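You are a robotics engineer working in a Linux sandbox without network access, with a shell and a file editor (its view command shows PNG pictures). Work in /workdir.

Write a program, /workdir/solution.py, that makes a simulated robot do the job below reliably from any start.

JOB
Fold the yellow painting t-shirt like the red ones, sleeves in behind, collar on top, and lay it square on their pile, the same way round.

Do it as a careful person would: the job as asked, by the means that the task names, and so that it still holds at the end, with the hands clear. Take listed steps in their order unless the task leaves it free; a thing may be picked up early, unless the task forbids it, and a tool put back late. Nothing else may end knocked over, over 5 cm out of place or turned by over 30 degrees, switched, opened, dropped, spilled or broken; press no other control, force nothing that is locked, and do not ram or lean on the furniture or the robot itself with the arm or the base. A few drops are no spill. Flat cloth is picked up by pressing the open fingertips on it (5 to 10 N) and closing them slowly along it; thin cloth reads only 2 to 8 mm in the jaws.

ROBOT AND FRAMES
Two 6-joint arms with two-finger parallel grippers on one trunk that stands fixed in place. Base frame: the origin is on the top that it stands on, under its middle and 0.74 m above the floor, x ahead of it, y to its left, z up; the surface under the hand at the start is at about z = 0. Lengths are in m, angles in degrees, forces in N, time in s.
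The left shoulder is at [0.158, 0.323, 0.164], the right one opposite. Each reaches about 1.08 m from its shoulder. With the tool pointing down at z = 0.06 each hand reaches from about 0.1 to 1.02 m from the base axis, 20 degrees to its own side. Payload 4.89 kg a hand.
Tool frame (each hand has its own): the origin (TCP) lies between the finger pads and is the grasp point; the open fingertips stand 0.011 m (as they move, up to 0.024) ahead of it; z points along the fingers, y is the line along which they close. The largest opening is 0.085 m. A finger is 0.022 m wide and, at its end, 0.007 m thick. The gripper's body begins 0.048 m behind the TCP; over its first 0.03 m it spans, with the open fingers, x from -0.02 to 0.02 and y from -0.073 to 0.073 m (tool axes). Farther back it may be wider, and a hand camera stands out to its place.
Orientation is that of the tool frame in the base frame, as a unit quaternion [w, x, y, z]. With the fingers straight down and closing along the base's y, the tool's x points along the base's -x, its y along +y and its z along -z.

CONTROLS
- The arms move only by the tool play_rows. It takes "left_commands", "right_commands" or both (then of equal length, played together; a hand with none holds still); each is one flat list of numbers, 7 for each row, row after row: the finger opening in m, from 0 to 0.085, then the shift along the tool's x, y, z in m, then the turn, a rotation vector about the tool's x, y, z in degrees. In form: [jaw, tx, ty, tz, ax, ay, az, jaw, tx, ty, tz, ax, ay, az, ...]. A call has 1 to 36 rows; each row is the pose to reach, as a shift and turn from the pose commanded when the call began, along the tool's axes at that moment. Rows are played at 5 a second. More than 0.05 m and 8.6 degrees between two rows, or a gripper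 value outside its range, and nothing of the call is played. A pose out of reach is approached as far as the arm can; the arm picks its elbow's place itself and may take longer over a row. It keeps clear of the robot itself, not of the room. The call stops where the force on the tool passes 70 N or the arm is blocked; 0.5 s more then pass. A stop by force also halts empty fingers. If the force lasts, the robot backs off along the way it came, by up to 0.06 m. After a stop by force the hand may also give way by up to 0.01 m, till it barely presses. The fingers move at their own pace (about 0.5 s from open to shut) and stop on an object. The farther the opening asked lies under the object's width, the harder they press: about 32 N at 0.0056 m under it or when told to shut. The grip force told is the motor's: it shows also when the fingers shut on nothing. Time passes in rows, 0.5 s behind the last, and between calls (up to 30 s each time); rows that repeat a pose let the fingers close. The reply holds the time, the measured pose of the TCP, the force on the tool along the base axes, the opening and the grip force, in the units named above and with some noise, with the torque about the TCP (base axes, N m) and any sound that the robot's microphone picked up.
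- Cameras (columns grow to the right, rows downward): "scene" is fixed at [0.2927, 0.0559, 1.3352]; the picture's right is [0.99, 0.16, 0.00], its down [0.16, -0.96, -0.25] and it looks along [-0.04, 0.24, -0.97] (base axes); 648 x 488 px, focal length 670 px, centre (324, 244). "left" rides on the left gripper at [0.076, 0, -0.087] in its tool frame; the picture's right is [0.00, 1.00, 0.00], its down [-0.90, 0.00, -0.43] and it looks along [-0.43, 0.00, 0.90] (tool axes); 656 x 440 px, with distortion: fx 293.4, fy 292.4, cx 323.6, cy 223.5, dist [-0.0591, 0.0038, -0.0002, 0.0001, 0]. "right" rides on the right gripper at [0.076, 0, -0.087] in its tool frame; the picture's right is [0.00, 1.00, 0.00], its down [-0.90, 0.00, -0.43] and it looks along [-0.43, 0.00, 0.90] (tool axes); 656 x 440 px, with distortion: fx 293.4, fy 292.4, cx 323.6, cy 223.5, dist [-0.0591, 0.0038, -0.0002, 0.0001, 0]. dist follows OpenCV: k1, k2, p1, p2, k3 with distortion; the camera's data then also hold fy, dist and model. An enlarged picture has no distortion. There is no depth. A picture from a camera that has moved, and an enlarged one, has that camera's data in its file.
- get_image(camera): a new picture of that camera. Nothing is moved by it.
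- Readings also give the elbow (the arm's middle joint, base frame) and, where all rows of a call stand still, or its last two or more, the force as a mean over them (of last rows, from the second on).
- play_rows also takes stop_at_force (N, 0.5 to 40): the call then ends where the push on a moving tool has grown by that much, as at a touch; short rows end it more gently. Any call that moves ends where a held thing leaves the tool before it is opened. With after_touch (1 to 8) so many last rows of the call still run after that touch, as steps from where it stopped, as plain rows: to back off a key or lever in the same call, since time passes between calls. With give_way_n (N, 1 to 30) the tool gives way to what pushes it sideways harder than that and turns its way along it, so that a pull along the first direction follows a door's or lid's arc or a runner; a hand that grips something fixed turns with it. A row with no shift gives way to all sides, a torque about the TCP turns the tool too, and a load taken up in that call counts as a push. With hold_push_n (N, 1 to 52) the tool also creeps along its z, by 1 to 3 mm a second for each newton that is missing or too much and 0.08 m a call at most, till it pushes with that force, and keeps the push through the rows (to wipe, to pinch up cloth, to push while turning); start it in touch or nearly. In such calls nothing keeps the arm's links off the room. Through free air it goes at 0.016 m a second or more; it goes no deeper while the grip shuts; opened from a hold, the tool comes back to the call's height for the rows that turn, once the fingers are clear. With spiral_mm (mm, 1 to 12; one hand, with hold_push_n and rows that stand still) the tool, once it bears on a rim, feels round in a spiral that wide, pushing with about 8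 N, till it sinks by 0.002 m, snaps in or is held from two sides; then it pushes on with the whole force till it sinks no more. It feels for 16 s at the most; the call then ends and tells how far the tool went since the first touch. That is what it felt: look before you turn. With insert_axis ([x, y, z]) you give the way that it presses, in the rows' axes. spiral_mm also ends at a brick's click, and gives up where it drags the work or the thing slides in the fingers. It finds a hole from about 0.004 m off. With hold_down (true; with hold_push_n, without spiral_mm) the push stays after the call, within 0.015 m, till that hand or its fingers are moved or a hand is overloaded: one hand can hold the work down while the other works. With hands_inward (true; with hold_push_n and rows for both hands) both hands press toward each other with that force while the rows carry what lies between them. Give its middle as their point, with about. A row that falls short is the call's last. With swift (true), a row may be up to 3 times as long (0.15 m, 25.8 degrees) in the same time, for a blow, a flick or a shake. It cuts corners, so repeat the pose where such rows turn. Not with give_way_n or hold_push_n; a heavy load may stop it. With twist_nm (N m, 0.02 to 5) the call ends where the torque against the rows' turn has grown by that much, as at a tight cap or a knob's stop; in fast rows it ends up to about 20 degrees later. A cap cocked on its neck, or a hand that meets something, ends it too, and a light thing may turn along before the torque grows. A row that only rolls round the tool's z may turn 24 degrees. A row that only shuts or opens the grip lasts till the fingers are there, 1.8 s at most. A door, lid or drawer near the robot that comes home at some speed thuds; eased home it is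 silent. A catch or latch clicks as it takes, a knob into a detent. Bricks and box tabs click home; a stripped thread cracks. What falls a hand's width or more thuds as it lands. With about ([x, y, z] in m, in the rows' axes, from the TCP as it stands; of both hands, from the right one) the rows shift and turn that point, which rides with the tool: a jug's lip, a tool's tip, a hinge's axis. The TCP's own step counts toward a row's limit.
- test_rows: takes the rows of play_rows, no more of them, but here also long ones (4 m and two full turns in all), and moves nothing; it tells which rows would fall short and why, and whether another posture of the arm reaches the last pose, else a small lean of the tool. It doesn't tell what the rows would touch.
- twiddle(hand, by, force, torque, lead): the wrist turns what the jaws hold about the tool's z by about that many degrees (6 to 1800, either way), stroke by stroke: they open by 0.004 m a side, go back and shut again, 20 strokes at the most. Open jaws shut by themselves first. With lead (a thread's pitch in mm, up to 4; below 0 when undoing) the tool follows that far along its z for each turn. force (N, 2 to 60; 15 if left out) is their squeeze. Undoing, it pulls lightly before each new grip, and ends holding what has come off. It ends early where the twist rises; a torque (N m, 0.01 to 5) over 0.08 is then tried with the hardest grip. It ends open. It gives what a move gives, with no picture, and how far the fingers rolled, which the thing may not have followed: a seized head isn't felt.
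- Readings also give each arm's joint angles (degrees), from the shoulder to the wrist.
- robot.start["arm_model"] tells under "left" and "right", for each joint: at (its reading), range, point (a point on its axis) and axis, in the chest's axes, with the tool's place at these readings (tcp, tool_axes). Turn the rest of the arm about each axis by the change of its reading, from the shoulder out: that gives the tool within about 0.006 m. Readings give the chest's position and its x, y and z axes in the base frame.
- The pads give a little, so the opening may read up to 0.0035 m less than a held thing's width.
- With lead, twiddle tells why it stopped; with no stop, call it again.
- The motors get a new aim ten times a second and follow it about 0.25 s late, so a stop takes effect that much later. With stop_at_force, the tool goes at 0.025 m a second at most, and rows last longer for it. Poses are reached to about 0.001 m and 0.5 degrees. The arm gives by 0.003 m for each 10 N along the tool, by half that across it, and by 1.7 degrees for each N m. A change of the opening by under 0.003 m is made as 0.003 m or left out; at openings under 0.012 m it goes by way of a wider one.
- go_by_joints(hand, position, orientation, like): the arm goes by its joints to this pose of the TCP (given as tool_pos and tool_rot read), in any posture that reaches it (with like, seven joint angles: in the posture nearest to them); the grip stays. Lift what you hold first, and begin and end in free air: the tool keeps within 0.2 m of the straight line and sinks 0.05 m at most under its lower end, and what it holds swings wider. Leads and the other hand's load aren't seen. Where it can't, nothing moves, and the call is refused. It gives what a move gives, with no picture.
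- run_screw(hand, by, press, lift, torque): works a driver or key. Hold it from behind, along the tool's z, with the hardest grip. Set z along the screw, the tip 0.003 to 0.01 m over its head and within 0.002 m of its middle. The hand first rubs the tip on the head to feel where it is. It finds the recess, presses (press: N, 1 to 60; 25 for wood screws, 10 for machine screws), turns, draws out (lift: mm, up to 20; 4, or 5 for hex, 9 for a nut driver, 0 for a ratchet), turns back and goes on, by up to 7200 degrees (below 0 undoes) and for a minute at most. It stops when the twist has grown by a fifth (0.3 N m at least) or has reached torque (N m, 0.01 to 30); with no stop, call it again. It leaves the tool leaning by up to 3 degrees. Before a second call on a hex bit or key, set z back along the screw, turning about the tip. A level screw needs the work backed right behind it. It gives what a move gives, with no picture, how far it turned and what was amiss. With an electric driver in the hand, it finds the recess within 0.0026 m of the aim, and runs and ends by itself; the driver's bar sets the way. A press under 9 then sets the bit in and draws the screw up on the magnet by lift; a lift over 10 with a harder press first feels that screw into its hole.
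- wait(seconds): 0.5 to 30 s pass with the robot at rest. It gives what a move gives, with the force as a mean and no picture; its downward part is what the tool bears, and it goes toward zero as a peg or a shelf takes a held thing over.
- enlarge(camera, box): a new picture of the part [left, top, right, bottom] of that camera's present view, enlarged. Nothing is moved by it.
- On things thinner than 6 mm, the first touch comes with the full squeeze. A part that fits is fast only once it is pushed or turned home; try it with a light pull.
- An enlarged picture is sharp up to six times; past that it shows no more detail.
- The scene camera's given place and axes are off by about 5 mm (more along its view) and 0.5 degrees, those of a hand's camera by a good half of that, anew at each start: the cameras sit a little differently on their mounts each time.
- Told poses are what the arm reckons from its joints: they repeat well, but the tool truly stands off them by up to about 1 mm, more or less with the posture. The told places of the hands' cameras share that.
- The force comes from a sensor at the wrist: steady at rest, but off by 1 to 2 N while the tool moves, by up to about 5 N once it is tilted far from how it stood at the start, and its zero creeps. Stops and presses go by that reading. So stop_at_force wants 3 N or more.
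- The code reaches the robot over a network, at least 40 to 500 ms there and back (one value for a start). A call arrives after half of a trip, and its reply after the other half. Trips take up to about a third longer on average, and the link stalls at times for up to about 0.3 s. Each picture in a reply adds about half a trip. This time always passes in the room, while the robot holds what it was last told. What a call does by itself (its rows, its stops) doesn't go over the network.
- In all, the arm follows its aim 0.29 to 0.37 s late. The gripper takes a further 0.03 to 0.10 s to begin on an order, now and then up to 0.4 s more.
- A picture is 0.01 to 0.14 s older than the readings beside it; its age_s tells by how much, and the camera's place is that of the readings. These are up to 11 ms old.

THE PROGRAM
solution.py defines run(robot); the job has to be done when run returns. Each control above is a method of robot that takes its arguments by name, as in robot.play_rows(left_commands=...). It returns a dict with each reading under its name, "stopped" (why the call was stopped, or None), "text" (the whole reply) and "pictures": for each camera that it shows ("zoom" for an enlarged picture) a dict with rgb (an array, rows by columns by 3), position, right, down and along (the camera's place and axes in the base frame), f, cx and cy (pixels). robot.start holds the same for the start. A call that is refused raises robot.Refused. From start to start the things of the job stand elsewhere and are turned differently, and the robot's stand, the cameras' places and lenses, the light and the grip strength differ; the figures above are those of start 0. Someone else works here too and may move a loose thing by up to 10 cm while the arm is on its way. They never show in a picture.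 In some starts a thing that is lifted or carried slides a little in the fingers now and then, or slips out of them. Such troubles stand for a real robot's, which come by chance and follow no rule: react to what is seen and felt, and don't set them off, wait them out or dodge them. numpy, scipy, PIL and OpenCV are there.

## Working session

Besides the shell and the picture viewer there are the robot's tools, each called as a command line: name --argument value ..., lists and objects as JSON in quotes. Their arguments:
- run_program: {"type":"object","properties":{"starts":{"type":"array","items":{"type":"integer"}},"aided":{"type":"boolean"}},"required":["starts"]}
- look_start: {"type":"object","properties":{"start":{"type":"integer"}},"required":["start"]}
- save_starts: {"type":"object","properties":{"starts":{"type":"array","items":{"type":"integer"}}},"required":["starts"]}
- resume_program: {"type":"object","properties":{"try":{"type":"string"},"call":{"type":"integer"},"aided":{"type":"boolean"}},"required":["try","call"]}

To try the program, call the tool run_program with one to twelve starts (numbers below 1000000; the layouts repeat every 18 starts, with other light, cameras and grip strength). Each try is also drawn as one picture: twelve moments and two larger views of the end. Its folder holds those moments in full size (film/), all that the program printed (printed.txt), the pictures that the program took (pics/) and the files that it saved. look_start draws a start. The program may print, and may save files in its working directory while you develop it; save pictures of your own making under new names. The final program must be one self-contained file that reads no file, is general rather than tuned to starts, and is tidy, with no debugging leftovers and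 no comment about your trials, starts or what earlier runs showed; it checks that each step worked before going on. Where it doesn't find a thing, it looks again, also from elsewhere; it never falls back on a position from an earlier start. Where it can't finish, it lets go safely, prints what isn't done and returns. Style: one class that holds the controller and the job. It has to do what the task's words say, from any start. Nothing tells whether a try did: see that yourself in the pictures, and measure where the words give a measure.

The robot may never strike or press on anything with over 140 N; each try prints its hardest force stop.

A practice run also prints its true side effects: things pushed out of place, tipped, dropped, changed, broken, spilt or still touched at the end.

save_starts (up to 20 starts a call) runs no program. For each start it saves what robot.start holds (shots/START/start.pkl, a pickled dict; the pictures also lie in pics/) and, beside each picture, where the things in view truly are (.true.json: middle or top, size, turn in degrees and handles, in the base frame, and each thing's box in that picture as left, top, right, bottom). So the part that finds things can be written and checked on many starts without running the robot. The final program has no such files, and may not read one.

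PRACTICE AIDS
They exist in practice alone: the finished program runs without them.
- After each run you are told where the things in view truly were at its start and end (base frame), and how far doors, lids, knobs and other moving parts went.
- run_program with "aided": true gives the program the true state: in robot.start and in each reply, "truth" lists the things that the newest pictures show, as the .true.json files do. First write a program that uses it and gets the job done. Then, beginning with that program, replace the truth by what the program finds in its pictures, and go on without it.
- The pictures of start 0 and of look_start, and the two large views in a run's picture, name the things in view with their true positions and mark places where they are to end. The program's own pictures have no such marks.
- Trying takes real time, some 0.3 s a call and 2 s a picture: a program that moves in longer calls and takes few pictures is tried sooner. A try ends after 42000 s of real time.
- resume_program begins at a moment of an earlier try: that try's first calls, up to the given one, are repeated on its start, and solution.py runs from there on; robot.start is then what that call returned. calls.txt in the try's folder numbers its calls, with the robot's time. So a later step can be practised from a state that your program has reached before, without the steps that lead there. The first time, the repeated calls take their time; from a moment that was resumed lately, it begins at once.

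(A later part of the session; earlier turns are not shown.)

run_program --starts '[216,219,220,221,222,223,226,227,228,229,230,231]'

```text
start 216: the program ran to its end; ended at 289 s after 143 calls; force stops 0; side effects: none; picture: runs/037_start216/film.png
truly, at the start (base frame, m): painting t-shirt middle [0.231, 0.147, 0.026], its own corners (two of the hem, then the upper outer ends) [[0.212, 0.146, 0.001], [0.266, 0.107, 0.001], [0.301, 0.082, 0.005], [0.141, 0.188, 0.001]], the middle of its top edge [0.277, 0.042, 0.001], 24% lying open; teal box left front ear middle [0.47, 0.622, 0.002], turned to -0.0 degrees (shut 90.0, open 0.0); teal box left side middle [0.382, 0.622, 0.002], turned to 0.0 degrees (shut 90.0, open 0.0); teal box left back ear middle [0.297, 0.622, 0.002], turned to 0.0 degrees (shut 90.0, open 0.0); teal box front wall middle [0.468, 0.745, 0.002], turned to -0.0 degrees (shut 90.0, open 0.0); teal box middle [0.382, 0.745, 0.002], turned 90.0 degrees; teal box wall top middle [0.493, 0.745, 0.002], turned to -0.0 degrees (shut 90.0, open 0.0); folded red t-shirt middle [0.31, 0.433, 0.031], turned 85.0 degrees; teal box inner wall middle [0.517, 0.745, 0.002], turned to 0.0 degrees (shut 90.0, open 0.0); teal box back wall middle [0.296, 0.745, 0.002], turned to -0.0 degrees (shut 90.0, open 0.0); folded red t-shirt middle [0.3, 0.435, 0.01], turned 83.0 degrees; teal box left lid wing middle [0.213, 0.632, 0.002], turned to 0.0 degrees (shut 90.0, open 0.0); teal box lid middle [0.216, 0.745, 0.002], turned to -0.0 degrees (shut 90.0, open 0.0); teal box right front ear middle [0.47, 0.868, 0.002], turned to -0.0 degrees (shut 90.0, open 0.0); teal box right side middle [0.382, 0.868, 0.002], turned to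 0.0 degrees (shut 90.0, open 0.0); teal box right back ear middle [0.297, 0.868, 0.002], turned to 0.0 degrees (shut 90.0, open 0.0)
truly, at the end (base frame, m): painting t-shirt middle [0.323, 0.426, 0.055], its own corners (two of the hem, then the upper outer ends) [[0.217, 0.376, 0.043], [0.246, 0.483, 0.046], [0.261, 0.391, 0.062], [0.291, 0.473, 0.056]], the middle of its top edge [0.208, 0.445, 0.039], 29% lying open; folded red t-shirt middle [0.323, 0.43, 0.031], turned 82.0 degrees; teal box left side middle [0.382, 0.622, 0.002], turned to 0.0 degrees (shut 90.0, open 0.0); teal box left front ear middle [0.47, 0.622, 0.002], turned to -0.0 degrees (shut 90.0, open 0.0); teal box left back ear middle [0.297, 0.622, 0.002], turned to 0.0 degrees (shut 90.0, open 0.0); teal box left lid wing middle [0.213, 0.632, 0.002], turned to 0.0 degrees (shut 90.0, open 0.0); teal box middle [0.382, 0.745, 0.002], turned 90.0 degrees; teal box front wall middle [0.468, 0.745, 0.002], turned to -0.0 degrees (shut 90.0, open 0.0); teal box wall top middle [0.493, 0.745, 0.002], turned to -0.0 degrees (shut 90.0, open 0.0); teal box inner wall middle [0.517, 0.745, 0.002], turned to 0.0 degrees (shut 90.0, open 0.0); teal box back wall middle [0.296, 0.745, 0.002], turned to -0.0 degrees (shut 90.0, open 0.0); teal box lid middle [0.216, 0.745, 0.002], turned to -0.0 degrees (shut 90.0, open 0.0)
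truly, parts that move: teal box left front ear turns from 90 (shut) to 0 (open) degrees: -0 at the start, -0 to -0 on the way, -0 at the end; teal box left side turns from 90 (shut) to 0 (open) degrees: 0 at the start, 0 to 0 on the way, 0 at the end; teal box left back ear turns from 90 (shut) to 0 (open) degrees: 0 at the start, 0 to 0 on the way, 0 at the end; teal box front wall turns from 90 (shut) to 0 (open) degrees: -0 at the start, -0 to -0 on the way, -0 at the end; teal box wall top turns from 90 (shut) to 0 (open) degrees: -0 at the start, -0 to -0 on the way, -0 at the end; teal box inner wall turns from 90 (shut) to 0 (open) degrees: 0 at the start, 0 to 0 on the way, 0 at the end; teal box back wall turns from 90 (shut) to 0 (open) degrees: -0 at the start, -0 to -0 on the way, -0 at the end; teal box left lid wing turns from 90 (shut) to 0 (open) degrees: 0 at the start, 0 to 0 on the way, 0 at the end

start 219: the program ran to its end; ended at 270 s after 150 calls; force stops 0; side effects: none; picture: runs/037_start219/film.png
truly, at the start (base frame, m): painting t-shirt middle [0.266, -0.272, 0.026], its own corners (two of the hem, then the upper outer ends) [[0.284, -0.278, 0.001], [0.248, -0.221, 0.001], [0.224, -0.186, 0.005], [0.335, -0.342, 0.001]], the middle of its top edge [0.261, -0.157, 0.001], 24% lying open; folded red t-shirt middle [0.269, -0.588, 0.031], turned -88.0 degrees; folded red t-shirt middle [0.279, -0.584, 0.01], turned -91.0 degrees
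truly, at the end (base frame, m): painting t-shirt middle [0.286, -0.59, 0.057], its own corners (two of the hem, then the upper outer ends) [[0.394, -0.556, 0.048], [0.365, -0.646, 0.047], [0.297, -0.618, 0.064], [0.298, -0.626, 0.052]], the middle of its top edge [0.395, -0.617, 0.043], 26% lying open; folded red t-shirt middle [0.295, -0.591, 0.031], turned -105.0 degrees; folded red t-shirt middle [0.303, -0.593, 0.01], turned -106.0 degrees; teal box left lid wing middle [0.288, -0.782, 0.002], turned to 0.0 degrees (shut 90.0, open 0.0)
truly, parts that move: teal box left lid wing turns from 90 (shut) to 0 (open) degrees: 0 at the start, 0 to 0 on the way, 0 at the end; teal box left back ear turns from 90 (shut) to 0 (open) degrees: 0 at the start, 0 to 0 on the way, 0 at the end; teal box left side turns from 90 (shut) to 0 (open) degrees: 0 at the start, 0 to 0 on the way, 0 at the end; teal box lid turns from 90 (shut) to 0 (open) degrees: -0 at the start, -0 to -0 on the way, -0 at the end; teal box lid flap turns from 90 (shut) to 0 (open) degrees: 0 at the start, 0 to 0 on the way, 0 at the end; teal box back wall turns from 90 (shut) to 0 (open) degrees: -0 at the start, -0 to -0 on the way, -0 at the end; teal box right lid wing turns from 90 (shut) to 0 (open) degrees: 0 at the start, 0 to 0 on the way, 0 at the end; teal box right back ear turns from 90 (shut) to 0 (open) degrees: 0 at the start, 0 to 0 on the way, 0 at the end

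start 220: the program ran to its end; ended at 215 s after 119 calls; force stops 0; side effects: none; picture: runs/037_start220/film.png
truly, at the start (base frame, m): painting t-shirt middle [0.312, 0.205, 0.026], its own corners (two of the hem, then the upper outer ends) [[0.295, 0.214, 0.001], [0.321, 0.152, 0.001], [0.339, 0.114, 0.005], [0.256, 0.286, 0.001]], the middle of its top edge [0.298, 0.091, 0.001], 24% lying open; folded red t-shirt middle [0.428, 0.465, 0.031], turned 93.0 degrees; teal box left front ear middle [0.47, 0.672, 0.002], turned to -0.0 degrees (shut 90.0, open 0.0); folded red t-shirt middle [0.417, 0.459, 0.01], turned 90.0 degrees; teal box left side middle [0.382, 0.672, 0.002], turned to 0.0 degrees (shut 90.0, open 0.0); teal box wall top middle [0.493, 0.795, 0.002], turned to -0.0 degrees (shut 90.0, open 0.0); teal box front wall middle [0.468, 0.795, 0.002], turned to -0.0 degrees (shut 90.0, open 0.0); teal box inner wall middle [0.517, 0.795, 0.002], turned to 0.0 degrees (shut 90.0, open 0.0); teal box left back ear middle [0.297, 0.672, 0.002], turned to 0.0 degrees (shut 90.0, open 0.0); teal box middle [0.382, 0.795, 0.002], turned 90.0 degrees; teal box back wall middle [0.296, 0.795, 0.002], turned to -0.0 degrees (shut 90.0, open 0.0); teal box left lid wing middle [0.213, 0.682, 0.002], turned to 0.0 degrees (shut 90.0, open 0.0)
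truly, at the end (base frame, m): painting t-shirt middle [0.427, 0.462, 0.056], its own corners (two of the hem, then the upper outer ends) [[0.34, 0.384, 0.046], [0.351, 0.498, 0.05], [0.393, 0.449, 0.072], [0.396, 0.502, 0.056]], the middle of its top edge [0.311, 0.469, 0.041], 29% lying open; folded red t-shirt middle [0.417, 0.459, 0.01], turned 90.0 degrees; teal box left side middle [0.382, 0.672, 0.002], turned to 0.0 degrees (shut 90.0, open 0.0); teal box left front ear middle [0.47, 0.672, 0.002], turned to -0.0 degrees (shut 90.0, open 0.0); teal box left back ear middle [0.297, 0.672, 0.002], turned to 0.0 degrees (shut 90.0, open 0.0); teal box left lid wing middle [0.213, 0.682, 0.002], turned to 0.0 degrees (shut 90.0, open 0.0); teal box middle [0.382, 0.795, 0.002], turned 90.0 degrees; teal box front wall middle [0.468, 0.795, 0.002], turned to -0.0 degrees (shut 90.0, open 0.0); teal box wall top middle [0.493, 0.795, 0.002], turned to -0.0 degrees (shut 90.0, open 0.0); teal box inner wall middle [0.517, 0.795, 0.002], turned to 0.0 degrees (shut 90.0, open 0.0)
truly, parts that move: teal box left front ear turns from 90 (shut) to 0 (open) degrees: -0 at the start, -0 to -0 on the way, -0 at the end; teal box left side turns from 90 (shut) to 0 (open) degrees: 0 at the start, 0 to 0 on the way, 0 at the end; teal box wall top turns from 90 (shut) to 0 (open) degrees: -0 at the start, -0 to -0 on the way, -0 at the end; teal box front wall turns from 90 (shut) to 0 (open) degrees: -0 at the start, -0 to -0 on the way, -0 at the end; teal box inner wall turns from 90 (shut) to 0 (open) degrees: 0 at the start, 0 to 0 on the way, 0 at the end; teal box left back ear turns from 90 (shut) to 0 (open) degrees: 0 at the start, 0 to 0 on the way, 0 at the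 end; teal box back wall turns from 90 (shut) to 0 (open) degrees: -0 at the start, -0 to -0 on the way, -0 at the end; teal box left lid wing turns from 90 (shut) to 0 (open) degrees: 0 at the start, 0 to 0 on the way, 0 at the end

start 221: the program ran to its end; ended at 323 s after 140 calls; force stops 0; side effects: none; picture: runs/037_start221/film.png
truly, at the start (base frame, m): painting t-shirt middle [0.312, 0.192, 0.026], its own corners (two of the hem, then the upper outer ends) [[0.293, 0.194, 0.001], [0.34, 0.146, 0.001], [0.37, 0.117, 0.005], [0.23, 0.247, 0.001]], the middle of its top edge [0.341, 0.08, 0.001], 24% lying open; folded red t-shirt middle [0.292, 0.461, 0.031], turned 93.0 degrees; folded red t-shirt middle [0.282, 0.456, 0.01], turned 90.0 degrees; teal box left front ear middle [0.47, 0.672, 0.002], turned to -0.0 degrees (shut 90.0, open 0.0); teal box left side middle [0.382, 0.672, 0.002], turned to 0.0 degrees (shut 90.0, open 0.0); teal box left back ear middle [0.297, 0.672, 0.002], turned to 0.0 degrees (shut 90.0, open 0.0); teal box front wall middle [0.468, 0.795, 0.002], turned to -0.0 degrees (shut 90.0, open 0.0); teal box wall top middle [0.493, 0.795, 0.002], turned to -0.0 degrees (shut 90.0, open 0.0); teal box left lid wing middle [0.213, 0.682, 0.002], turned to 0.0 degrees (shut 90.0, open 0.0); teal box inner wall middle [0.517, 0.795, 0.002], turned to 0.0 degrees (shut 90.0, open 0.0); teal box middle [0.382, 0.795, 0.002], turned 90.0 degrees; teal box back wall middle [0.296, 0.795, 0.002], turned to -0.0 degrees (shut 90.0, open 0.0)
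truly, at the end (base frame, m): painting t-shirt middle [0.303, 0.463, 0.055], its own corners (two of the hem, then the upper outer ends) [[0.22, 0.388, 0.052], [0.242, 0.517, 0.062], [0.235, 0.436, 0.05], [0.264, 0.508, 0.054]], the middle of its top edge [0.191, 0.459, 0.043], 29% lying open; folded red t-shirt middle [0.288, 0.46, 0.01], turned 90.0 degrees; teal box left side middle [0.382, 0.672, 0.002], turned to 0.0 degrees (shut 90.0, open 0.0); teal box left front ear middle [0.47, 0.672, 0.002], turned to -0.0 degrees (shut 90.0, open 0.0); teal box left back ear middle [0.297, 0.672, 0.002], turned to 0.0 degrees (shut 90.0, open 0.0); teal box left lid wing middle [0.213, 0.682, 0.002], turned to 0.0 degrees (shut 90.0, open 0.0); teal box middle [0.382, 0.795, 0.002], turned 90.0 degrees; teal box front wall middle [0.468, 0.795, 0.002], turned to -0.0 degrees (shut 90.0, open 0.0); teal box wall top middle [0.493, 0.795, 0.002], turned to -0.0 degrees (shut 90.0, open 0.0); teal box inner wall middle [0.517, 0.795, 0.002], turned to 0.0 degrees (shut 90.0, open 0.0)
truly, parts that move: teal box left front ear turns from 90 (shut) to 0 (open) degrees: -0 at the start, -0 to -0 on the way, -0 at the end; teal box left side turns from 90 (shut) to 0 (open) degrees: 0 at the start, 0 to 0 on the way, 0 at the end; teal box left back ear turns from 90 (shut) to 0 (open) degrees: 0 at the start, 0 to 0 on the way, 0 at the end; teal box front wall turns from 90 (shut) to 0 (open) degrees: -0 at the start, -0 to -0 on the way, -0 at the end; teal box wall top turns from 90 (shut) to 0 (open) degrees: -0 at the start, -0 to -0 on the way, -0 at the end; teal box left lid wing turns from 90 (shut) to 0 (open) degrees: 0 at the start, 0 to 0 on the way, 0 at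 the end; teal box inner wall turns from 90 (shut) to 0 (open) degrees: 0 at the start, 0 to 0 on the way, 0 at the end; teal box back wall turns from 90 (shut) to 0 (open) degrees: -0 at the start, -0 to -0 on the way, -0 at the end

start 222: the program ran to its end; ended at 238 s after 121 calls; force stops 0; side effects: none; picture: runs/037_start222/film.png
truly, at the start (base frame, m): painting t-shirt middle [0.236, 0.192, 0.026], its own corners (two of the hem, then the upper outer ends) [[0.219, 0.2, 0.001], [0.249, 0.141, 0.001], [0.269, 0.103, 0.005], [0.174, 0.27, 0.001]], the middle of its top edge [0.229, 0.078, 0.001], 24% lying open; teal box left front ear middle [0.47, 0.672, 0.002], turned to -0.0 degrees (shut 90.0, open 0.0); teal box left side middle [0.382, 0.672, 0.002], turned to 0.0 degrees (shut 90.0, open 0.0); folded red t-shirt middle [0.297, 0.518, 0.031], turned 111.0 degrees; teal box inner wall middle [0.517, 0.795, 0.002], turned to 0.0 degrees (shut 90.0, open 0.0); teal box wall top middle [0.493, 0.795, 0.002], turned to -0.0 degrees (shut 90.0, open 0.0); teal box front wall middle [0.468, 0.795, 0.002], turned to -0.0 degrees (shut 90.0, open 0.0); folded red t-shirt middle [0.289, 0.51, 0.01], turned 109.0 degrees; teal box left back ear middle [0.297, 0.672, 0.002], turned to 0.0 degrees (shut 90.0, open 0.0); teal box middle [0.382, 0.795, 0.002], turned 90.0 degrees; teal box back wall middle [0.296, 0.795, 0.002], turned to -0.0 degrees (shut 90.0, open 0.0); teal box left lid wing middle [0.213, 0.682, 0.002], turned to 0.0 degrees (shut 90.0, open 0.0)
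truly, at the end (base frame, m): painting t-shirt middle [0.318, 0.521, 0.056], its own corners (two of the hem, then the upper outer ends) [[0.231, 0.447, 0.052], [0.217, 0.546, 0.044], [0.29, 0.468, 0.059], [0.276, 0.556, 0.06]], the middle of its top edge [0.22, 0.476, 0.045], 26% lying open; folded red t-shirt middle [0.297, 0.518, 0.031], turned 111.0 degrees; folded red t-shirt middle [0.289, 0.51, 0.01], turned 109.0 degrees; teal box left side middle [0.382, 0.672, 0.002], turned to 0.0 degrees (shut 90.0, open 0.0); teal box left front ear middle [0.47, 0.672, 0.002], turned to -0.0 degrees (shut 90.0, open 0.0); teal box left back ear middle [0.297, 0.672, 0.002], turned to 0.0 degrees (shut 90.0, open 0.0); teal box left lid wing middle [0.213, 0.682, 0.002], turned to 0.0 degrees (shut 90.0, open 0.0); teal box middle [0.382, 0.795, 0.002], turned 90.0 degrees; teal box front wall middle [0.468, 0.795, 0.002], turned to -0.0 degrees (shut 90.0, open 0.0); teal box wall top middle [0.493, 0.795, 0.002], turned to -0.0 degrees (shut 90.0, open 0.0); teal box inner wall middle [0.517, 0.795, 0.002], turned to 0.0 degrees (shut 90.0, open 0.0)
truly, parts that move: teal box left front ear turns from 90 (shut) to 0 (open) degrees: -0 at the start, -0 to -0 on the way, -0 at the end; teal box left side turns from 90 (shut) to 0 (open) degrees: 0 at the start, 0 to 0 on the way, 0 at the end; teal box inner wall turns from 90 (shut) to 0 (open) degrees: 0 at the start, 0 to 0 on the way, 0 at the end; teal box wall top turns from 90 (shut) to 0 (open) degrees: -0 at the start, -0 to -0 on the way, -0 at the end; teal box front wall turns from 90 (shut) to 0 (open) degrees: -0 at the start, -0 to -0 on the way, -0 at the end; teal box left back ear turns from 90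 (shut) to 0 (open) degrees: 0 at the start, 0 to 0 on the way, 0 at the end; teal box back wall turns from 90 (shut) to 0 (open) degrees: -0 at the start, -0 to -0 on the way, -0 at the end; teal box left lid wing turns from 90 (shut) to 0 (open) degrees: 0 at the start, 0 to 0 on the way, 0 at the end

start 223: the program ran to its end; ended at 306 s after 174 calls; force stops 0; side effects: none; picture: runs/037_start223/film.png
truly, at the start (base frame, m): painting t-shirt middle [0.275, -0.308, 0.026], its own corners (two of the hem, then the upper outer ends) [[0.293, -0.313, 0.001], [0.256, -0.258, 0.001], [0.233, -0.223, 0.005], [0.345, -0.378, 0.001]], the middle of its top edge [0.269, -0.193, 0.001], 24% lying open; folded red t-shirt middle [0.255, -0.633, 0.031], turned -67.0 degrees; folded red t-shirt middle [0.263, -0.626, 0.01], turned -69.0 degrees; teal box left lid wing middle [0.288, -0.782, 0.002], turned to 0.0 degrees (shut 90.0, open 0.0); teal box left back ear middle [0.204, -0.772, 0.002], turned to 0.0 degrees (shut 90.0, open 0.0)
truly, at the end (base frame, m): painting t-shirt middle [0.226, -0.633, 0.055], its own corners (two of the hem, then the upper outer ends) [[0.289, -0.553, 0.053], [0.311, -0.626, 0.048], [0.242, -0.641, 0.056], [0.267, -0.646, 0.053]], the middle of its top edge [0.338, -0.595, 0.043], 28% lying open; folded red t-shirt middle [0.231, -0.626, 0.031], turned -67.0 degrees; folded red t-shirt middle [0.235, -0.622, 0.01], turned -71.0 degrees
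truly, parts that move: teal box left lid wing turns from 90 (shut) to 0 (open) degrees: 0 at the start, 0 to 0 on the way, 0 at the end; teal box left back ear turns from 90 (shut) to 0 (open) degrees: 0 at the start, 0 to 0 on the way, 0 at the end; teal box lid turns from 90 (shut) to 0 (open) degrees: -0 at the start, -0 to -0 on the way, -0 at the end; teal box lid flap turns from 90 (shut) to 0 (open) degrees: 0 at the start, 0 to 0 on the way, 0 at the end; teal box back wall turns from 90 (shut) to 0 (open) degrees: -0 at the start, -0 to -0 on the way, -0 at the end; teal box left side turns from 90 (shut) to 0 (open) degrees: 0 at the start, 0 to 0 on the way, 0 at the end; teal box left front ear turns from 90 (shut) to 0 (open) degrees: -0 at the start, -0 to -0 on the way, -0 at the end; teal box front wall turns from 90 (shut) to 0 (open) degrees: -0 at the start, -0 to -0 on the way, -0 at the end

start 226: the program ran to its end; ended at 233 s after 122 calls; force stops 0; side effects: none; picture: runs/037_start226/film.png
truly, at the start (base frame, m): painting t-shirt middle [0.182, 0.187, 0.026], its own corners (two of the hem, then the upper outer ends) [[0.165, 0.195, 0.001], [0.192, 0.134, 0.001], [0.21, 0.096, 0.005], [0.124, 0.267, 0.001]], the middle of its top edge [0.17, 0.072, 0.001], 24% lying open; teal box left front ear middle [0.42, 0.672, 0.002], turned to -0.0 degrees (shut 90.0, open 0.0); teal box left side middle [0.332, 0.672, 0.002], turned to 0.0 degrees (shut 90.0, open 0.0); teal box inner wall middle [0.467, 0.795, 0.002], turned to 0.0 degrees (shut 90.0, open 0.0); teal box wall top middle [0.442, 0.795, 0.002], turned to -0.0 degrees (shut 90.0, open 0.0); teal box front wall middle [0.417, 0.795, 0.002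], turned to -0.0 degrees (shut 90.0, open 0.0); folded red t-shirt middle [0.312, 0.511, 0.031], turned 66.0 degrees; teal box middle [0.332, 0.795, 0.002], turned 90.0 degrees; folded red t-shirt middle [0.303, 0.506, 0.01], turned 63.0 degrees; teal box left back ear middle [0.247, 0.672, 0.002], turned to 0.0 degrees (shut 90.0, open 0.0); teal box back wall middle [0.246, 0.795, 0.002], turned to -0.0 degrees (shut 90.0, open 0.0); teal box right front ear middle [0.42, 0.918, 0.002], turned to -0.0 degrees (shut 90.0, open 0.0); teal box right side middle [0.332, 0.918, 0.002], turned to 0.0 degrees (shut 90.0, open 0.0); teal box left lid wing middle [0.163, 0.682, 0.002], turned to 0.0 degrees (shut 90.0, open 0.0); teal box lid middle [0.165, 0.795, 0.002], turned to -0.0 degrees (shut 90.0, open 0.0)
truly, at the end (base frame, m): painting t-shirt middle [0.316, 0.502, 0.054], its own corners (two of the hem, then the upper outer ends) [[0.199, 0.485, 0.047], [0.238, 0.587, 0.045], [0.262, 0.48, 0.054], [0.286, 0.557, 0.057]], the middle of its top edge [0.219, 0.552, 0.043], 28% lying open; folded red t-shirt middle [0.303, 0.506, 0.01], turned 63.0 degrees; teal box left front ear middle [0.42, 0.672, 0.002], turned to -0.0 degrees (shut 90.0, open 0.0); teal box left side middle [0.332, 0.672, 0.002], turned to 0.0 degrees (shut 90.0, open 0.0); teal box left back ear middle [0.247, 0.672, 0.002], turned to 0.0 degrees (shut 90.0, open 0.0); teal box left lid wing middle [0.163, 0.682, 0.002], turned to 0.0 degrees (shut 90.0, open 0.0); teal box front wall middle [0.417, 0.795, 0.002], turned to -0.0 degrees (shut 90.0, open 0.0); teal box wall top middle [0.442, 0.795, 0.002], turned to -0.0 degrees (shut 90.0, open 0.0); teal box inner wall middle [0.467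, 0.795, 0.002], turned to 0.0 degrees (shut 90.0, open 0.0); teal box middle [0.332, 0.795, 0.002], turned 90.0 degrees
truly, parts that move: teal box left front ear turns from 90 (shut) to 0 (open) degrees: -0 at the start, -0 to -0 on the way, -0 at the end; teal box left side turns from 90 (shut) to 0 (open) degrees: 0 at the start, 0 to 0 on the way, 0 at the end; teal box inner wall turns from 90 (shut) to 0 (open) degrees: 0 at the start, 0 to 0 on the way, 0 at the end; teal box wall top turns from 90 (shut) to 0 (open) degrees: -0 at the start, -0 to -0 on the way, -0 at the end; teal box front wall turns from 90 (shut) to 0 (open) degrees: -0 at the start, -0 to -0 on the way, -0 at the end; teal box left back ear turns from 90 (shut) to 0 (open) degrees: 0 at the start, 0 to 0 on the way, 0 at the end; teal box back wall turns from 90 (shut) to 0 (open) degrees: -0 at the start, -0 to -0 on the way, -0 at the end; teal box right front ear turns from 90 (shut) to 0 (open) degrees: -0 at the start, -0 to -0 on the way, -0 at the end

start 227: the program ran to its end; ended at 363 s after 165 calls; force stops 0; side effects: none; picture: runs/037_start227/film.png
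truly, at the start (base frame, m): painting t-shirt middle [0.286, -0.419, 0.026], its own corners (two of the hem, then the upper outer ends) [[0.305, -0.421, 0.001], [0.259, -0.373, 0.001], [0.229, -0.343, 0.005], [0.367, -0.476, 0.001]], the middle of its top edge [0.259, -0.307, 0.001], 24% lying open; folded red t-shirt middle [0.239, -0.676, 0.031], turned -62.0 degrees; folded red t-shirt middle [0.245, -0.671, 0.01], turned -64.0 degrees
truly, at the end (base frame, m): painting t-shirt middle [0.228, -0.676, 0.057], its own corners (two of the hem, then the upper outer ends) [[0.285, -0.584, 0.054], [0.333, -0.734, 0.046], [0.305, -0.709, 0.056], [0.224, -0.649, 0.046]], the middle of its top edge [0.333, -0.639, 0.043], 28% lying open; folded red t-shirt middle [0.233, -0.675, 0.031], turned -67.0 degrees; folded red t-shirt middle [0.239, -0.669, 0.01], turned -70.0 degrees
truly, parts that move: teal box left lid wing turns from 90 (shut) to 0 (open) degrees: 0 at the start, 0 to 0 on the way, 0 at the end; teal box left back ear turns from 90 (shut) to 0 (open) degrees: 0 at the start, 0 to 0 on the way, 0 at the end; teal box left side turns from 90 (shut) to 0 (open) degrees: 0 at the start, 0 to 0 on the way, 0 at the end; teal box lid turns from 90 (shut) to 0 (open) degrees: -0 at the start, -0 to -0 on the way, -0 at the end; teal box left front ear turns from 90 (shut) to 0 (open) degrees: -0 at the start, -0 to -0 on the way, -0 at the end; teal box lid flap turns from 90 (shut) to 0 (open) degrees: 0 at the start, 0 to 0 on the way, 0 at the end; teal box back wall turns from 90 (shut) to 0 (open) degrees: -0 at the start, -0 to -0 on the way, -0 at the end; teal box front wall turns from 90 (shut) to 0 (open) degrees: -0 at the start, -0 to -0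 on the way, -0 at the end

start 228: the program ran to its end; ended at 304 s after 120 calls; force stops 0; side effects: none; picture: runs/037_start228/film.png
truly, at the start (base frame, m): painting t-shirt middle [0.207, 0.162, 0.026], its own corners (two of the hem, then the upper outer ends) [[0.191, 0.171, 0.001], [0.216, 0.109, 0.001], [0.232, 0.07, 0.005], [0.153, 0.245, 0.001]], the middle of its top edge [0.19, 0.048, 0.001], 24% lying open; folded red t-shirt middle [0.33, 0.444, 0.031], turned 74.0 degrees; folded red t-shirt middle [0.32, 0.443, 0.01], turned 72.0 degrees; teal box left side middle [0.332, 0.622, 0.002], turned to 0.0 degrees (shut 90.0, open 0.0); teal box left front ear middle [0.42, 0.622, 0.002], turned to -0.0 degrees (shut 90.0, open 0.0); teal box left back ear middle [0.247, 0.622, 0.002], turned to 0.0 degrees (shut 90.0, open 0.0); teal box left lid wing middle [0.163, 0.632, 0.002], turned to 0.0 degrees (shut 90.0, open 0.0); teal box middle [0.332, 0.745, 0.002], turned 90.0 degrees; teal box front wall middle [0.417, 0.745, 0.002], turned to -0.0 degrees (shut 90.0, open 0.0); teal box wall top middle [0.442, 0.745, 0.002], turned to -0.0 degrees (shut 90.0, open 0.0); teal box inner wall middle [0.467, 0.745, 0.002], turned to 0.0 degrees (shut 90.0, open 0.0); teal box back wall middle [0.246, 0.745, 0.002], turned to -0.0 degrees (shut 90.0, open 0.0)
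truly, at the end (base frame, m): painting t-shirt middle [0.34, 0.439, 0.055], its own corners (two of the hem, then the upper outer ends) [[0.225, 0.41, 0.049], [0.265, 0.496, 0.047], [0.283, 0.447, 0.064], [0.316, 0.505, 0.056]], the middle of its top edge [0.231, 0.47, 0.043], 27% lying open; folded red t-shirt middle [0.32, 0.443, 0.01], turned 72.0 degrees; teal box left front ear middle [0.42, 0.622, 0.002], turned to -0.0 degrees (shut 90.0, open 0.0); teal box left side middle [0.332, 0.622, 0.002], turned to 0.0 degrees (shut 90.0, open 0.0); teal box left back ear middle [0.247, 0.622, 0.002], turned to 0.0 degrees (shut 90.0, open 0.0); teal box front wall middle [0.417, 0.745, 0.002], turned to -0.0 degrees (shut 90.0, open 0.0); teal box wall top middle [0.442, 0.745, 0.002], turned to -0.0 degrees (shut 90.0, open 0.0); teal box inner wall middle [0.467, 0.745, 0.002], turned to 0.0 degrees (shut 90.0, open 0.0); teal box left lid wing middle [0.163, 0.632, 0.002], turned to 0.0 degrees (shut 90.0, open 0.0); teal box middle [0.332, 0.745, 0.002], turned 90.0 degrees; teal box back wall middle [0.246, 0.745, 0.002], turned to -0.0 degrees (shut 90.0, open 0.0)
truly, parts that move: teal box left side turns from 90 (shut) to 0 (open) degrees: 0 at the start, 0 to 0 on the way, 0 at the end; teal box left front ear turns from 90 (shut) to 0 (open) degrees: -0 at the start, -0 to -0 on the way, -0 at the end; teal box left back ear turns from 90 (shut) to 0 (open) degrees: 0 at the start, 0 to 0 on the way, 0 at the end; teal box left lid wing turns from 90 (shut) to 0 (open) degrees: 0 at the start, 0 to 0 on the way, 0 at the end; teal box front wall turns from 90 (shut) to 0 (open) degrees: -0 at the start, -0 to -0 on the way, -0 at the end; teal box wall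 top turns from 90 (shut) to 0 (open) degrees: -0 at the start, -0 to -0 on the way, -0 at the end; teal box inner wall turns from 90 (shut) to 0 (open) degrees: 0 at the start, 0 to 0 on the way, 0 at the end; teal box back wall turns from 90 (shut) to 0 (open) degrees: -0 at the start, -0 to -0 on the way, -0 at the end

start 229: the program ran to its end; ended at 274 s after 145 calls; force stops 0; side effects: none; picture: runs/037_start229/film.png
truly, at the start (base frame, m): painting t-shirt middle [0.334, 0.178, 0.026], its own corners (two of the hem, then the upper outer ends) [[0.319, 0.19, 0.001], [0.334, 0.125, 0.001], [0.345, 0.084, 0.005], [0.292, 0.268, 0.001]], the middle of its top edge [0.301, 0.068, 0.001], 24% lying open; folded red t-shirt middle [0.294, 0.497, 0.031], turned 108.0 degrees; teal box left front ear middle [0.47, 0.672, 0.002], turned to -0.0 degrees (shut 90.0, open 0.0); teal box left side middle [0.382, 0.672, 0.002], turned to 0.0 degrees (shut 90.0, open 0.0); folded red t-shirt middle [0.285, 0.486, 0.01], turned 106.0 degrees; teal box left back ear middle [0.297, 0.672, 0.002], turned to 0.0 degrees (shut 90.0, open 0.0); teal box front wall middle [0.467, 0.795, 0.002], turned to -0.0 degrees (shut 90.0, open 0.0); teal box wall top middle [0.492, 0.795, 0.002], turned to -0.0 degrees (shut 90.0, open 0.0); teal box inner wall middle [0.517, 0.795, 0.002], turned to 0.0 degrees (shut 90.0, open 0.0); teal box middle [0.382, 0.795, 0.002], turned 90.0 degrees; teal box back wall middle [0.296, 0.795, 0.002], turned to -0.0 degrees (shut 90.0, open 0.0)
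truly, at the end (base frame, m): painting t-shirt middle [0.319, 0.506, 0.057], its own corners (two of the hem, then the upper outer ends) [[0.239, 0.456, 0.049], [0.225, 0.537, 0.062], [0.244, 0.493, 0.054], [0.276, 0.557, 0.056]], the middle of its top edge [0.22, 0.46, 0.043], 26% lying open; folded red t-shirt middle [0.299, 0.501, 0.031], turned 107.0 degrees; folded red t-shirt middle [0.29, 0.492, 0.01], turned 105.0 degrees; teal box left side middle [0.382, 0.672, 0.002], turned to 0.0 degrees (shut 90.0, open 0.0); teal box left front ear middle [0.47, 0.672, 0.002], turned to -0.0 degrees (shut 90.0, open 0.0); teal box left back ear middle [0.297, 0.672, 0.002], turned to 0.0 degrees (shut 90.0, open 0.0); teal box left lid wing middle [0.213, 0.682, 0.002], turned to 0.0 degrees (shut 90.0, open 0.0); teal box middle [0.382, 0.795, 0.002], turned 90.0 degrees; teal box front wall middle [0.467, 0.795, 0.002], turned to -0.0 degrees (shut 90.0, open 0.0); teal box wall top middle [0.492, 0.795, 0.002], turned to -0.0 degrees (shut 90.0, open 0.0); teal box inner wall middle [0.517, 0.795, 0.002], turned to 0.0 degrees (shut 90.0, open 0.0)
truly, parts that move: teal box left front ear turns from 90 (shut) to 0 (open) degrees: -0 at the start, -0 to -0 on the way, -0 at the end; teal box left side turns from 90 (shut) to 0 (open) degrees: 0 at the start, 0 to 0 on the way, 0 at the end; teal box left back ear turns from 90 (shut) to 0 (open) degrees: 0 at the start, 0 to 0 on the way, 0 at the end; teal box front wall turns from 90 (shut) to 0 (open) degrees: -0 at the start, -0 to -0 on the way, -0 at the end; teal box wall top turns from 90 (shut) to 0 (open) degrees: -0 at the start, -0 to -0 on the way, -0 at the end; teal box inner wall turns from 90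 (shut) to 0 (open) degrees: 0 at the start, 0 to 0 on the way, 0 at the end; teal box back wall turns from 90 (shut) to 0 (open) degrees: -0 at the start, -0 to -0 on the way, -0 at the end; teal box left lid wing turns from 90 (shut) to 0 (open) degrees: 0 at the start, 0 to 0 on the way, 0 at the end

start 230: the program ran to its end; ended at 231 s after 123 calls; force stops 0; side effects: none; picture: runs/037_start230/film.png
truly, at the start (base frame, m): painting t-shirt middle [0.158, 0.15, 0.026], its own corners (two of the hem, then the upper outer ends) [[0.139, 0.151, 0.001], [0.189, 0.107, 0.001], [0.222, 0.079, 0.005], [0.072, 0.199, 0.001]], the middle of its top edge [0.195, 0.041, 0.001], 24% lying open; teal box left front ear middle [0.42, 0.622, 0.002], turned to -0.0 degrees (shut 90.0, open 0.0); folded red t-shirt middle [0.324, 0.462, 0.031], turned 117.0 degrees; teal box left side middle [0.332, 0.622, 0.002], turned to 0.0 degrees (shut 90.0, open 0.0); teal box inner wall middle [0.467, 0.745, 0.002], turned to 0.0 degrees (shut 90.0, open 0.0); teal box wall top middle [0.443, 0.745, 0.002], turned to -0.0 degrees (shut 90.0, open 0.0); folded red t-shirt middle [0.317, 0.457, 0.01], turned 114.0 degrees; teal box front wall middle [0.418, 0.745, 0.002], turned to -0.0 degrees (shut 90.0, open 0.0); teal box middle [0.332, 0.745, 0.002], turned 90.0 degrees; teal box left back ear middle [0.247, 0.622, 0.002], turned to 0.0 degrees (shut 90.0, open 0.0); teal box back wall middle [0.246, 0.745, 0.002], turned to -0.0 degrees (shut 90.0, open 0.0); teal box right front ear middle [0.42, 0.868, 0.002], turned to -0.0 degrees (shut 90.0, open 0.0); teal box left lid wing middle [0.163, 0.632, 0.002], turned to 0.0 degrees (shut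 90.0, open 0.0); teal box right side middle [0.332, 0.868, 0.002], turned to 0.0 degrees (shut 90.0, open 0.0)
truly, at the end (base frame, m): painting t-shirt middle [0.333, 0.469, 0.055], its own corners (two of the hem, then the upper outer ends) [[0.275, 0.376, 0.046], [0.227, 0.49, 0.046], [0.267, 0.426, 0.054], [0.272, 0.486, 0.066]], the middle of its top edge [0.238, 0.415, 0.043], 29% lying open; folded red t-shirt middle [0.324, 0.462, 0.031], turned 117.0 degrees; folded red t-shirt middle [0.317, 0.457, 0.01], turned 114.0 degrees; teal box left front ear middle [0.42, 0.622, 0.002], turned to -0.0 degrees (shut 90.0, open 0.0); teal box left side middle [0.332, 0.622, 0.002], turned to 0.0 degrees (shut 90.0, open 0.0); teal box left back ear middle [0.247, 0.622, 0.002], turned to 0.0 degrees (shut 90.0, open 0.0); teal box front wall middle [0.418, 0.745, 0.002], turned to -0.0 degrees (shut 90.0, open 0.0); teal box wall top middle [0.443, 0.745, 0.002], turned to -0.0 degrees (shut 90.0, open 0.0); teal box inner wall middle [0.467, 0.745, 0.002], turned to 0.0 degrees (shut 90.0, open 0.0); teal box left lid wing middle [0.163, 0.632, 0.002], turned to 0.0 degrees (shut 90.0, open 0.0); teal box middle [0.332, 0.745, 0.002], turned 90.0 degrees; teal box back wall middle [0.246, 0.745, 0.002], turned to -0.0 degrees (shut 90.0, open 0.0)
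truly, parts that move: teal box left front ear turns from 90 (shut) to 0 (open) degrees: -0 at the start, -0 to -0 on the way, -0 at the end; teal box left side turns from 90 (shut) to 0 (open) degrees: 0 at the start, 0 to 0 on the way, 0 at the end; teal box inner wall turns from 90 (shut) to 0 (open) degrees: 0 at the start, 0 to 0 on the way, 0 at the end; teal box wall top turns from 90 (shut) to 0 (open) degrees: -0 at the start, -0 to -0 on the way, -0 at the end; teal box front wall turns from 90 (shut) to 0 (open) degrees: -0 at the start, -0 to -0 on the way, -0 at the end; teal box left back ear turns from 90 (shut) to 0 (open) degrees: 0 at the start, 0 to 0 on the way, 0 at the end; teal box back wall turns from 90 (shut) to 0 (open) degrees: -0 at the start, -0 to -0 on the way, -0 at the end; teal box right front ear turns from 90 (shut) to 0 (open) degrees: -0 at the start, -0 to -0 on the way, -0 at the end

start 231: the program ran to its end; ended at 316 s after 152 calls; force stops 0; side effects: none; picture: runs/037_start231/film.png
truly, at the start (base frame, m): painting t-shirt middle [0.316, 0.325, 0.026], its own corners (two of the hem, then the upper outer ends) [[0.299, 0.332, 0.001], [0.331, 0.274, 0.001], [0.352, 0.237, 0.005], [0.252, 0.4, 0.001]], the middle of its top edge [0.314, 0.21, 0.001], 24% lying open; folded red t-shirt middle [0.369, 0.607, 0.031], turned 123.0 degrees; folded red t-shirt middle [0.364, 0.601, 0.01], turned 121.0 degrees; teal box left front ear middle [0.47, 0.772, 0.002], turned to -0.0 degrees (shut 90.0, open 0.0); teal box left side middle [0.382, 0.772, 0.002], turned to 0.0 degrees (shut 90.0, open 0.0); teal box left back ear middle [0.297, 0.772, 0.002], turned to 0.0 degrees (shut 90.0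, open 0.0); teal box inner wall middle [0.517, 0.895, 0.002], turned to 0.0 degrees (shut 90.0, open 0.0); teal box wall top middle [0.493, 0.895, 0.002], turned to -0.0 degrees (shut 90.0, open 0.0); teal box front wall middle [0.468, 0.895, 0.002], turned to -0.0 degrees (shut 90.0, open 0.0); teal box middle [0.382, 0.895, 0.002], turned 90.0 degrees
truly, at the end (base frame, m): painting t-shirt middle [0.368, 0.604, 0.053], its own corners (two of the hem, then the upper outer ends) [[0.315, 0.514, 0.058], [0.246, 0.614, 0.045], [0.34, 0.549, 0.059], [0.309, 0.609, 0.047]], the middle of its top edge [0.276, 0.541, 0.044], 29% lying open; folded red t-shirt middle [0.351, 0.6, 0.031], turned 121.0 degrees; folded red t-shirt middle [0.345, 0.596, 0.01], turned 121.0 degrees; teal box left side middle [0.382, 0.772, 0.002], turned to 0.0 degrees (shut 90.0, open 0.0); teal box left front ear middle [0.47, 0.772, 0.002], turned to -0.0 degrees (shut 90.0, open 0.0); teal box left back ear middle [0.297, 0.772, 0.002], turned to 0.0 degrees (shut 90.0, open 0.0)
truly, parts that move: teal box left front ear turns from 90 (shut) to 0 (open) degrees: -0 at the start, -0 to -0 on the way, -0 at the end; teal box left side turns from 90 (shut) to 0 (open) degrees: 0 at the start, 0 to 0 on the way, 0 at the end; teal box left back ear turns from 90 (shut) to 0 (open) degrees: 0 at the start, 0 to 0 on the way, 0 at the end; teal box inner wall turns from 90 (shut) to 0 (open) degrees: 0 at the start, 0 to 0 on the way, 0 at the end; teal box wall top turns from 90 (shut) to 0 (open) degrees: -0 at the start, -0 to -0 on the way, -0 at the end; teal box front wall turns from 90 (shut) to 0 (open) degrees: -0 at the start, -0 to -0 on the way, -0 at the end; teal box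 left lid wing turns from 90 (shut) to 0 (open) degrees: 0 at the start, 0 to 0 on the way, 0 at the end; teal box back wall turns from 90 (shut) to 0 (open) degrees: -0 at the start, -0 to -0 on the way, -0 at the end
```

```bash
cd /workdir/w; wc -c ../runs/037*/printed.txt | tail -13 | awk '{printf "%s ", $1}'; echo; python g15.py 037 216:0.323,0.43,82 219:0.295,-0.591,-105 220:0.428,0.465,93 221:0.298,0.465,93 222:0.297,0.518,111 223:0.231,-0.626,-67 226:0.312,0.511,66 227:0.233,-0.675,-67 228:0.33,0.444,74 229:0.299,0.501,107 230:0.324,0.462,117 231:0.351,0.6,121; cp /tmp/m.png /tmp/m1.png; python g19.py 037
```

```text
0 0 0 0 0 0 0 0 0 0 0 0 0 
216 out  4 fill 0.88 rect 197 229 turn -2.2 over [ 14. -10.  10.  -1.] collar -3
219 out  4 fill 0.88 rect 175 227 turn 3.2 over [ 2. -0. -5. -8.] collar -2
220 out  4 fill 0.86 rect 200 227 turn -3.0 over [ 14. -12.  10.   2.] collar 11
221 out  5 fill 0.85 rect 207 223 turn -3.0 over [ 0. -4. 10. 11.] collar -1
222 out  5 fill 0.89 rect 185 222 turn 0.8 over [-17.  11.  -2.  -2.] collar -10
223 out  6 fill 0.90 rect 184 228 turn -0.8 over [-3.  3. -9.  4.] collar 12
226 out  5 fill 0.88 rect 190 221 turn 1.4 over [-2. -3.  6. -5.] collar 0
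227 out  5 fill 0.85 rect 201 227 turn -2.8 over [-1.  0.  7.  7.] collar 3
228 out  5 fill 0.87 rect 189 226 turn -1.0 over [-5.  4.  3. -3.] collar -1
229 out  4 fill 0.84 rect 198 221 turn 2.4 over [-17.  10.  -0.  10.] collar -11
230 out  6 fill 0.83 rect 208 226 turn 1.1 over [-8.  6. -0. 19.] collar 0
231 out  4 fill 0.87 rect 209 227 turn 1.0 over [-8.  8. 13.  7.] collar -9
037 216 L 0 ang   -2 pitch  50 lean  -5 -18 | strip  -5 slant  -3 len 219 |   8  -4   5   4 foldmid  -4 collar  -0 out 4
037 219 L 3 ang  161 pitch  35 lean  -5   5 | strip   1 slant   3 len 215 |  -5   6  -8  -7 foldmid   0 collar   1 out 4
037 220 L 4 ang    2 pitch  20 lean  -5 -20 | strip  -4 slant  -2 len 218 |   7  -5  10   2 foldmid  -3 collar  11 out 4
037 221 L 5 ang    6 pitch  34 lean -17 -35 | strip  -5 slant   1 len 215 |  -3  -1   8  12 foldmid  -5 collar  -2 out 4
037 223 L 7 ang -155 pitch  34 lean -19  -5 | strip   4 slant  -2 len 216 |  -2   3  -9   6 foldmid   3 collar  13 out 4
037 226 L10 ang  -23 pitch  50 lean  -4 -18 | strip   3 slant  -2 len 206 |  -6   0   3  -2 foldmid  -4 collar   3 out 5
037 227 L11 ang -162 pitch  18 lean -37 -17 | strip   1 slant  -1 len 212 |  -3   1   4  10 foldmid  -3 collar   6 out 6
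037 228 L12 ang  -15 pitch  35 lean   5  -5 | strip  -3 slant  -3 len 210 |  -7   6   4  -4 foldmid  -2 collar  -2 out 5
037 229 L13 ang   21 pitch  34 lean -17 -35 | strip  -4 slant  -5 len 209 | -19  12   3   7 foldmid  -5 collar -15 out 5
037 230 L14 ang   27 pitch  20 lean -18 -37 | strip  -8 slant  -1 len 213 |  -9   8   1  18 foldmid   1 collar  -2 out 6
037 231 L15 ang   26 pitch  20 lean  -5 -20 | strip  -2 slant  -2 len 215 | -13  11  13   7 foldmid  -4 collar -10 out 4
```

View /tmp/m1.png

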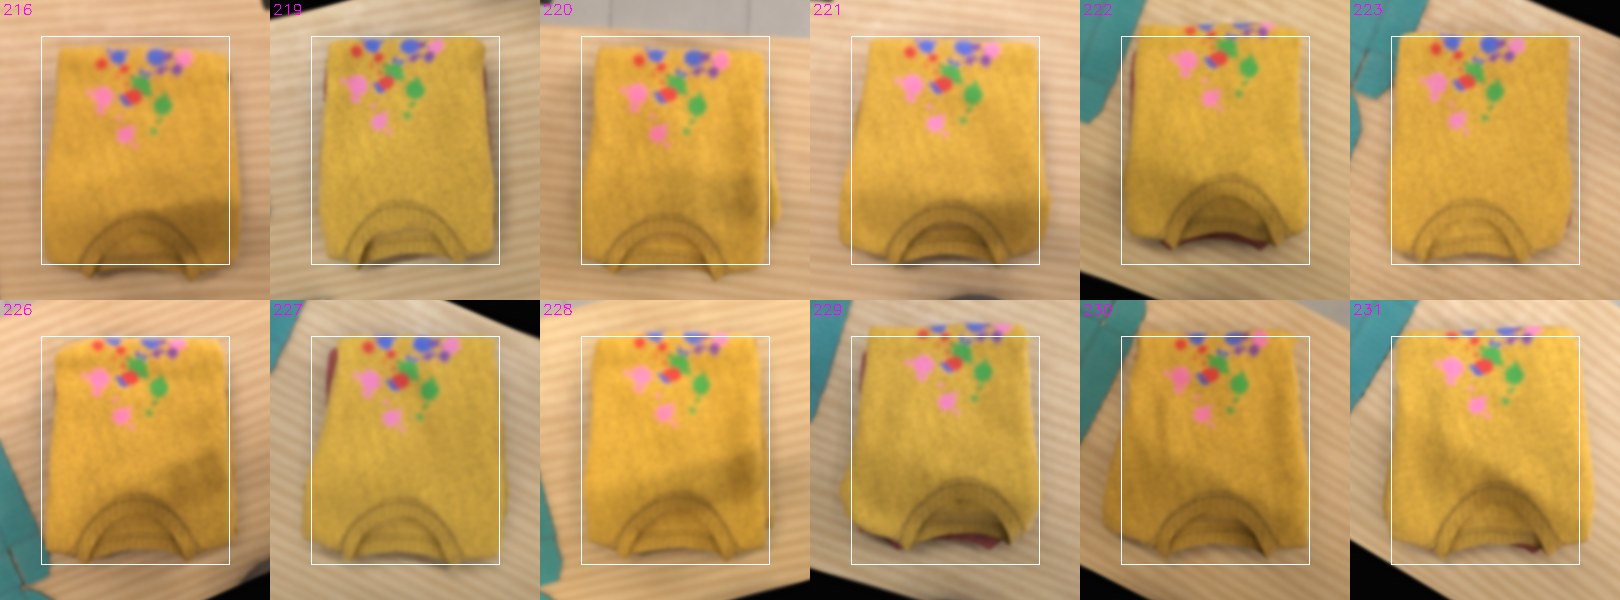

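```bash
cd /workdir/w; for s in 230 221 231; do echo $s; tail -n +92 ../runs/037_start$s/calls.txt | awk '{printf "%s:%s ", $1, substr($4,1,1)}'; echo; ls ../runs/037_start$s/pics | grep png | awk -F_ '$1>105' | tr '\n' ' '; echo; done; python g18.py 037_start230 037_start221 037_start231 037_start219
```

```text
230
92:g 93:t 94:p 95:g 96:p 97:p 98:p 99:p 100:p 101:t 102:p 103:g 104:t 105:p 106:g 107:t 108:t 109:p 110:g 111:p 112:p 113:p 114:p 115:g 116:g 117:p 118:p 119:t 120:p 121:g 122:t 123:p 
113_left.png 117_left.png 126_left.png 129_left.png 134_left.png 139_left.png 140_right.png 146_left.png 
221
92:p 93:p 94:p 95:t 96:p 97:g 98:t 99:p 100:g 101:t 102:t 103:t 104:t 105:p 106:p 107:p 108:p 109:t 110:p 111:g 112:t 113:t 114:p 115:g 116:p 117:p 118:p 119:p 120:g 121:g 122:p 123:p 124:t 125:p 126:g 127:t 128:p 129:g 130:t 131:t 132:p 133:p 134:p 135:p 136:t 137:p 138:g 139:t 140:p 
110_left.png 113_left.png 122_left.png 126_left.png 138_left.png 142_left.png 148_left.png 149_right.png 155_left.png 158_left.png 168_left.png 
231
92:p 93:p 94:p 95:p 96:t 97:p 98:g 99:t 100:p 101:g 102:t 103:t 104:t 105:t 106:p 107:p 108:p 109:p 110:t 111:p 112:g 113:t 114:t 115:t 116:t 117:p 118:p 119:p 120:p 121:t 122:p 123:g 124:t 125:t 126:p 127:g 128:p 129:p 130:p 131:p 132:g 133:g 134:p 135:p 136:t 137:p 138:g 139:t 140:p 141:g 142:t 143:t 144:p 145:p 146:p 147:p 148:t 149:p 150:g 151:t 152:p 
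111_left.png 114_left.png 123_left.png 127_left.png 139_left.png 152_left.png 156_left.png 162_left.png 163_right.png 168_left.png 172_left.png 181_left.png 
219 113 [ 6.63000e-01  1.10000e-02 -1.78163e+02] collar 1 81/82 83/81 82/79 80/76 77/76
221 110 [ 0.141 -0.01   1.674] collar -4 82/85 84/85 84/80 81/82 83/84
230 113 [ 0.1   -0.008  2.827] collar -7 81/83 80/81 82/81 80/81 85/83
231 111 [ 0.138 -0.004  0.164] collar -1 86/87 90/87 89/88 87/86 85/86
```

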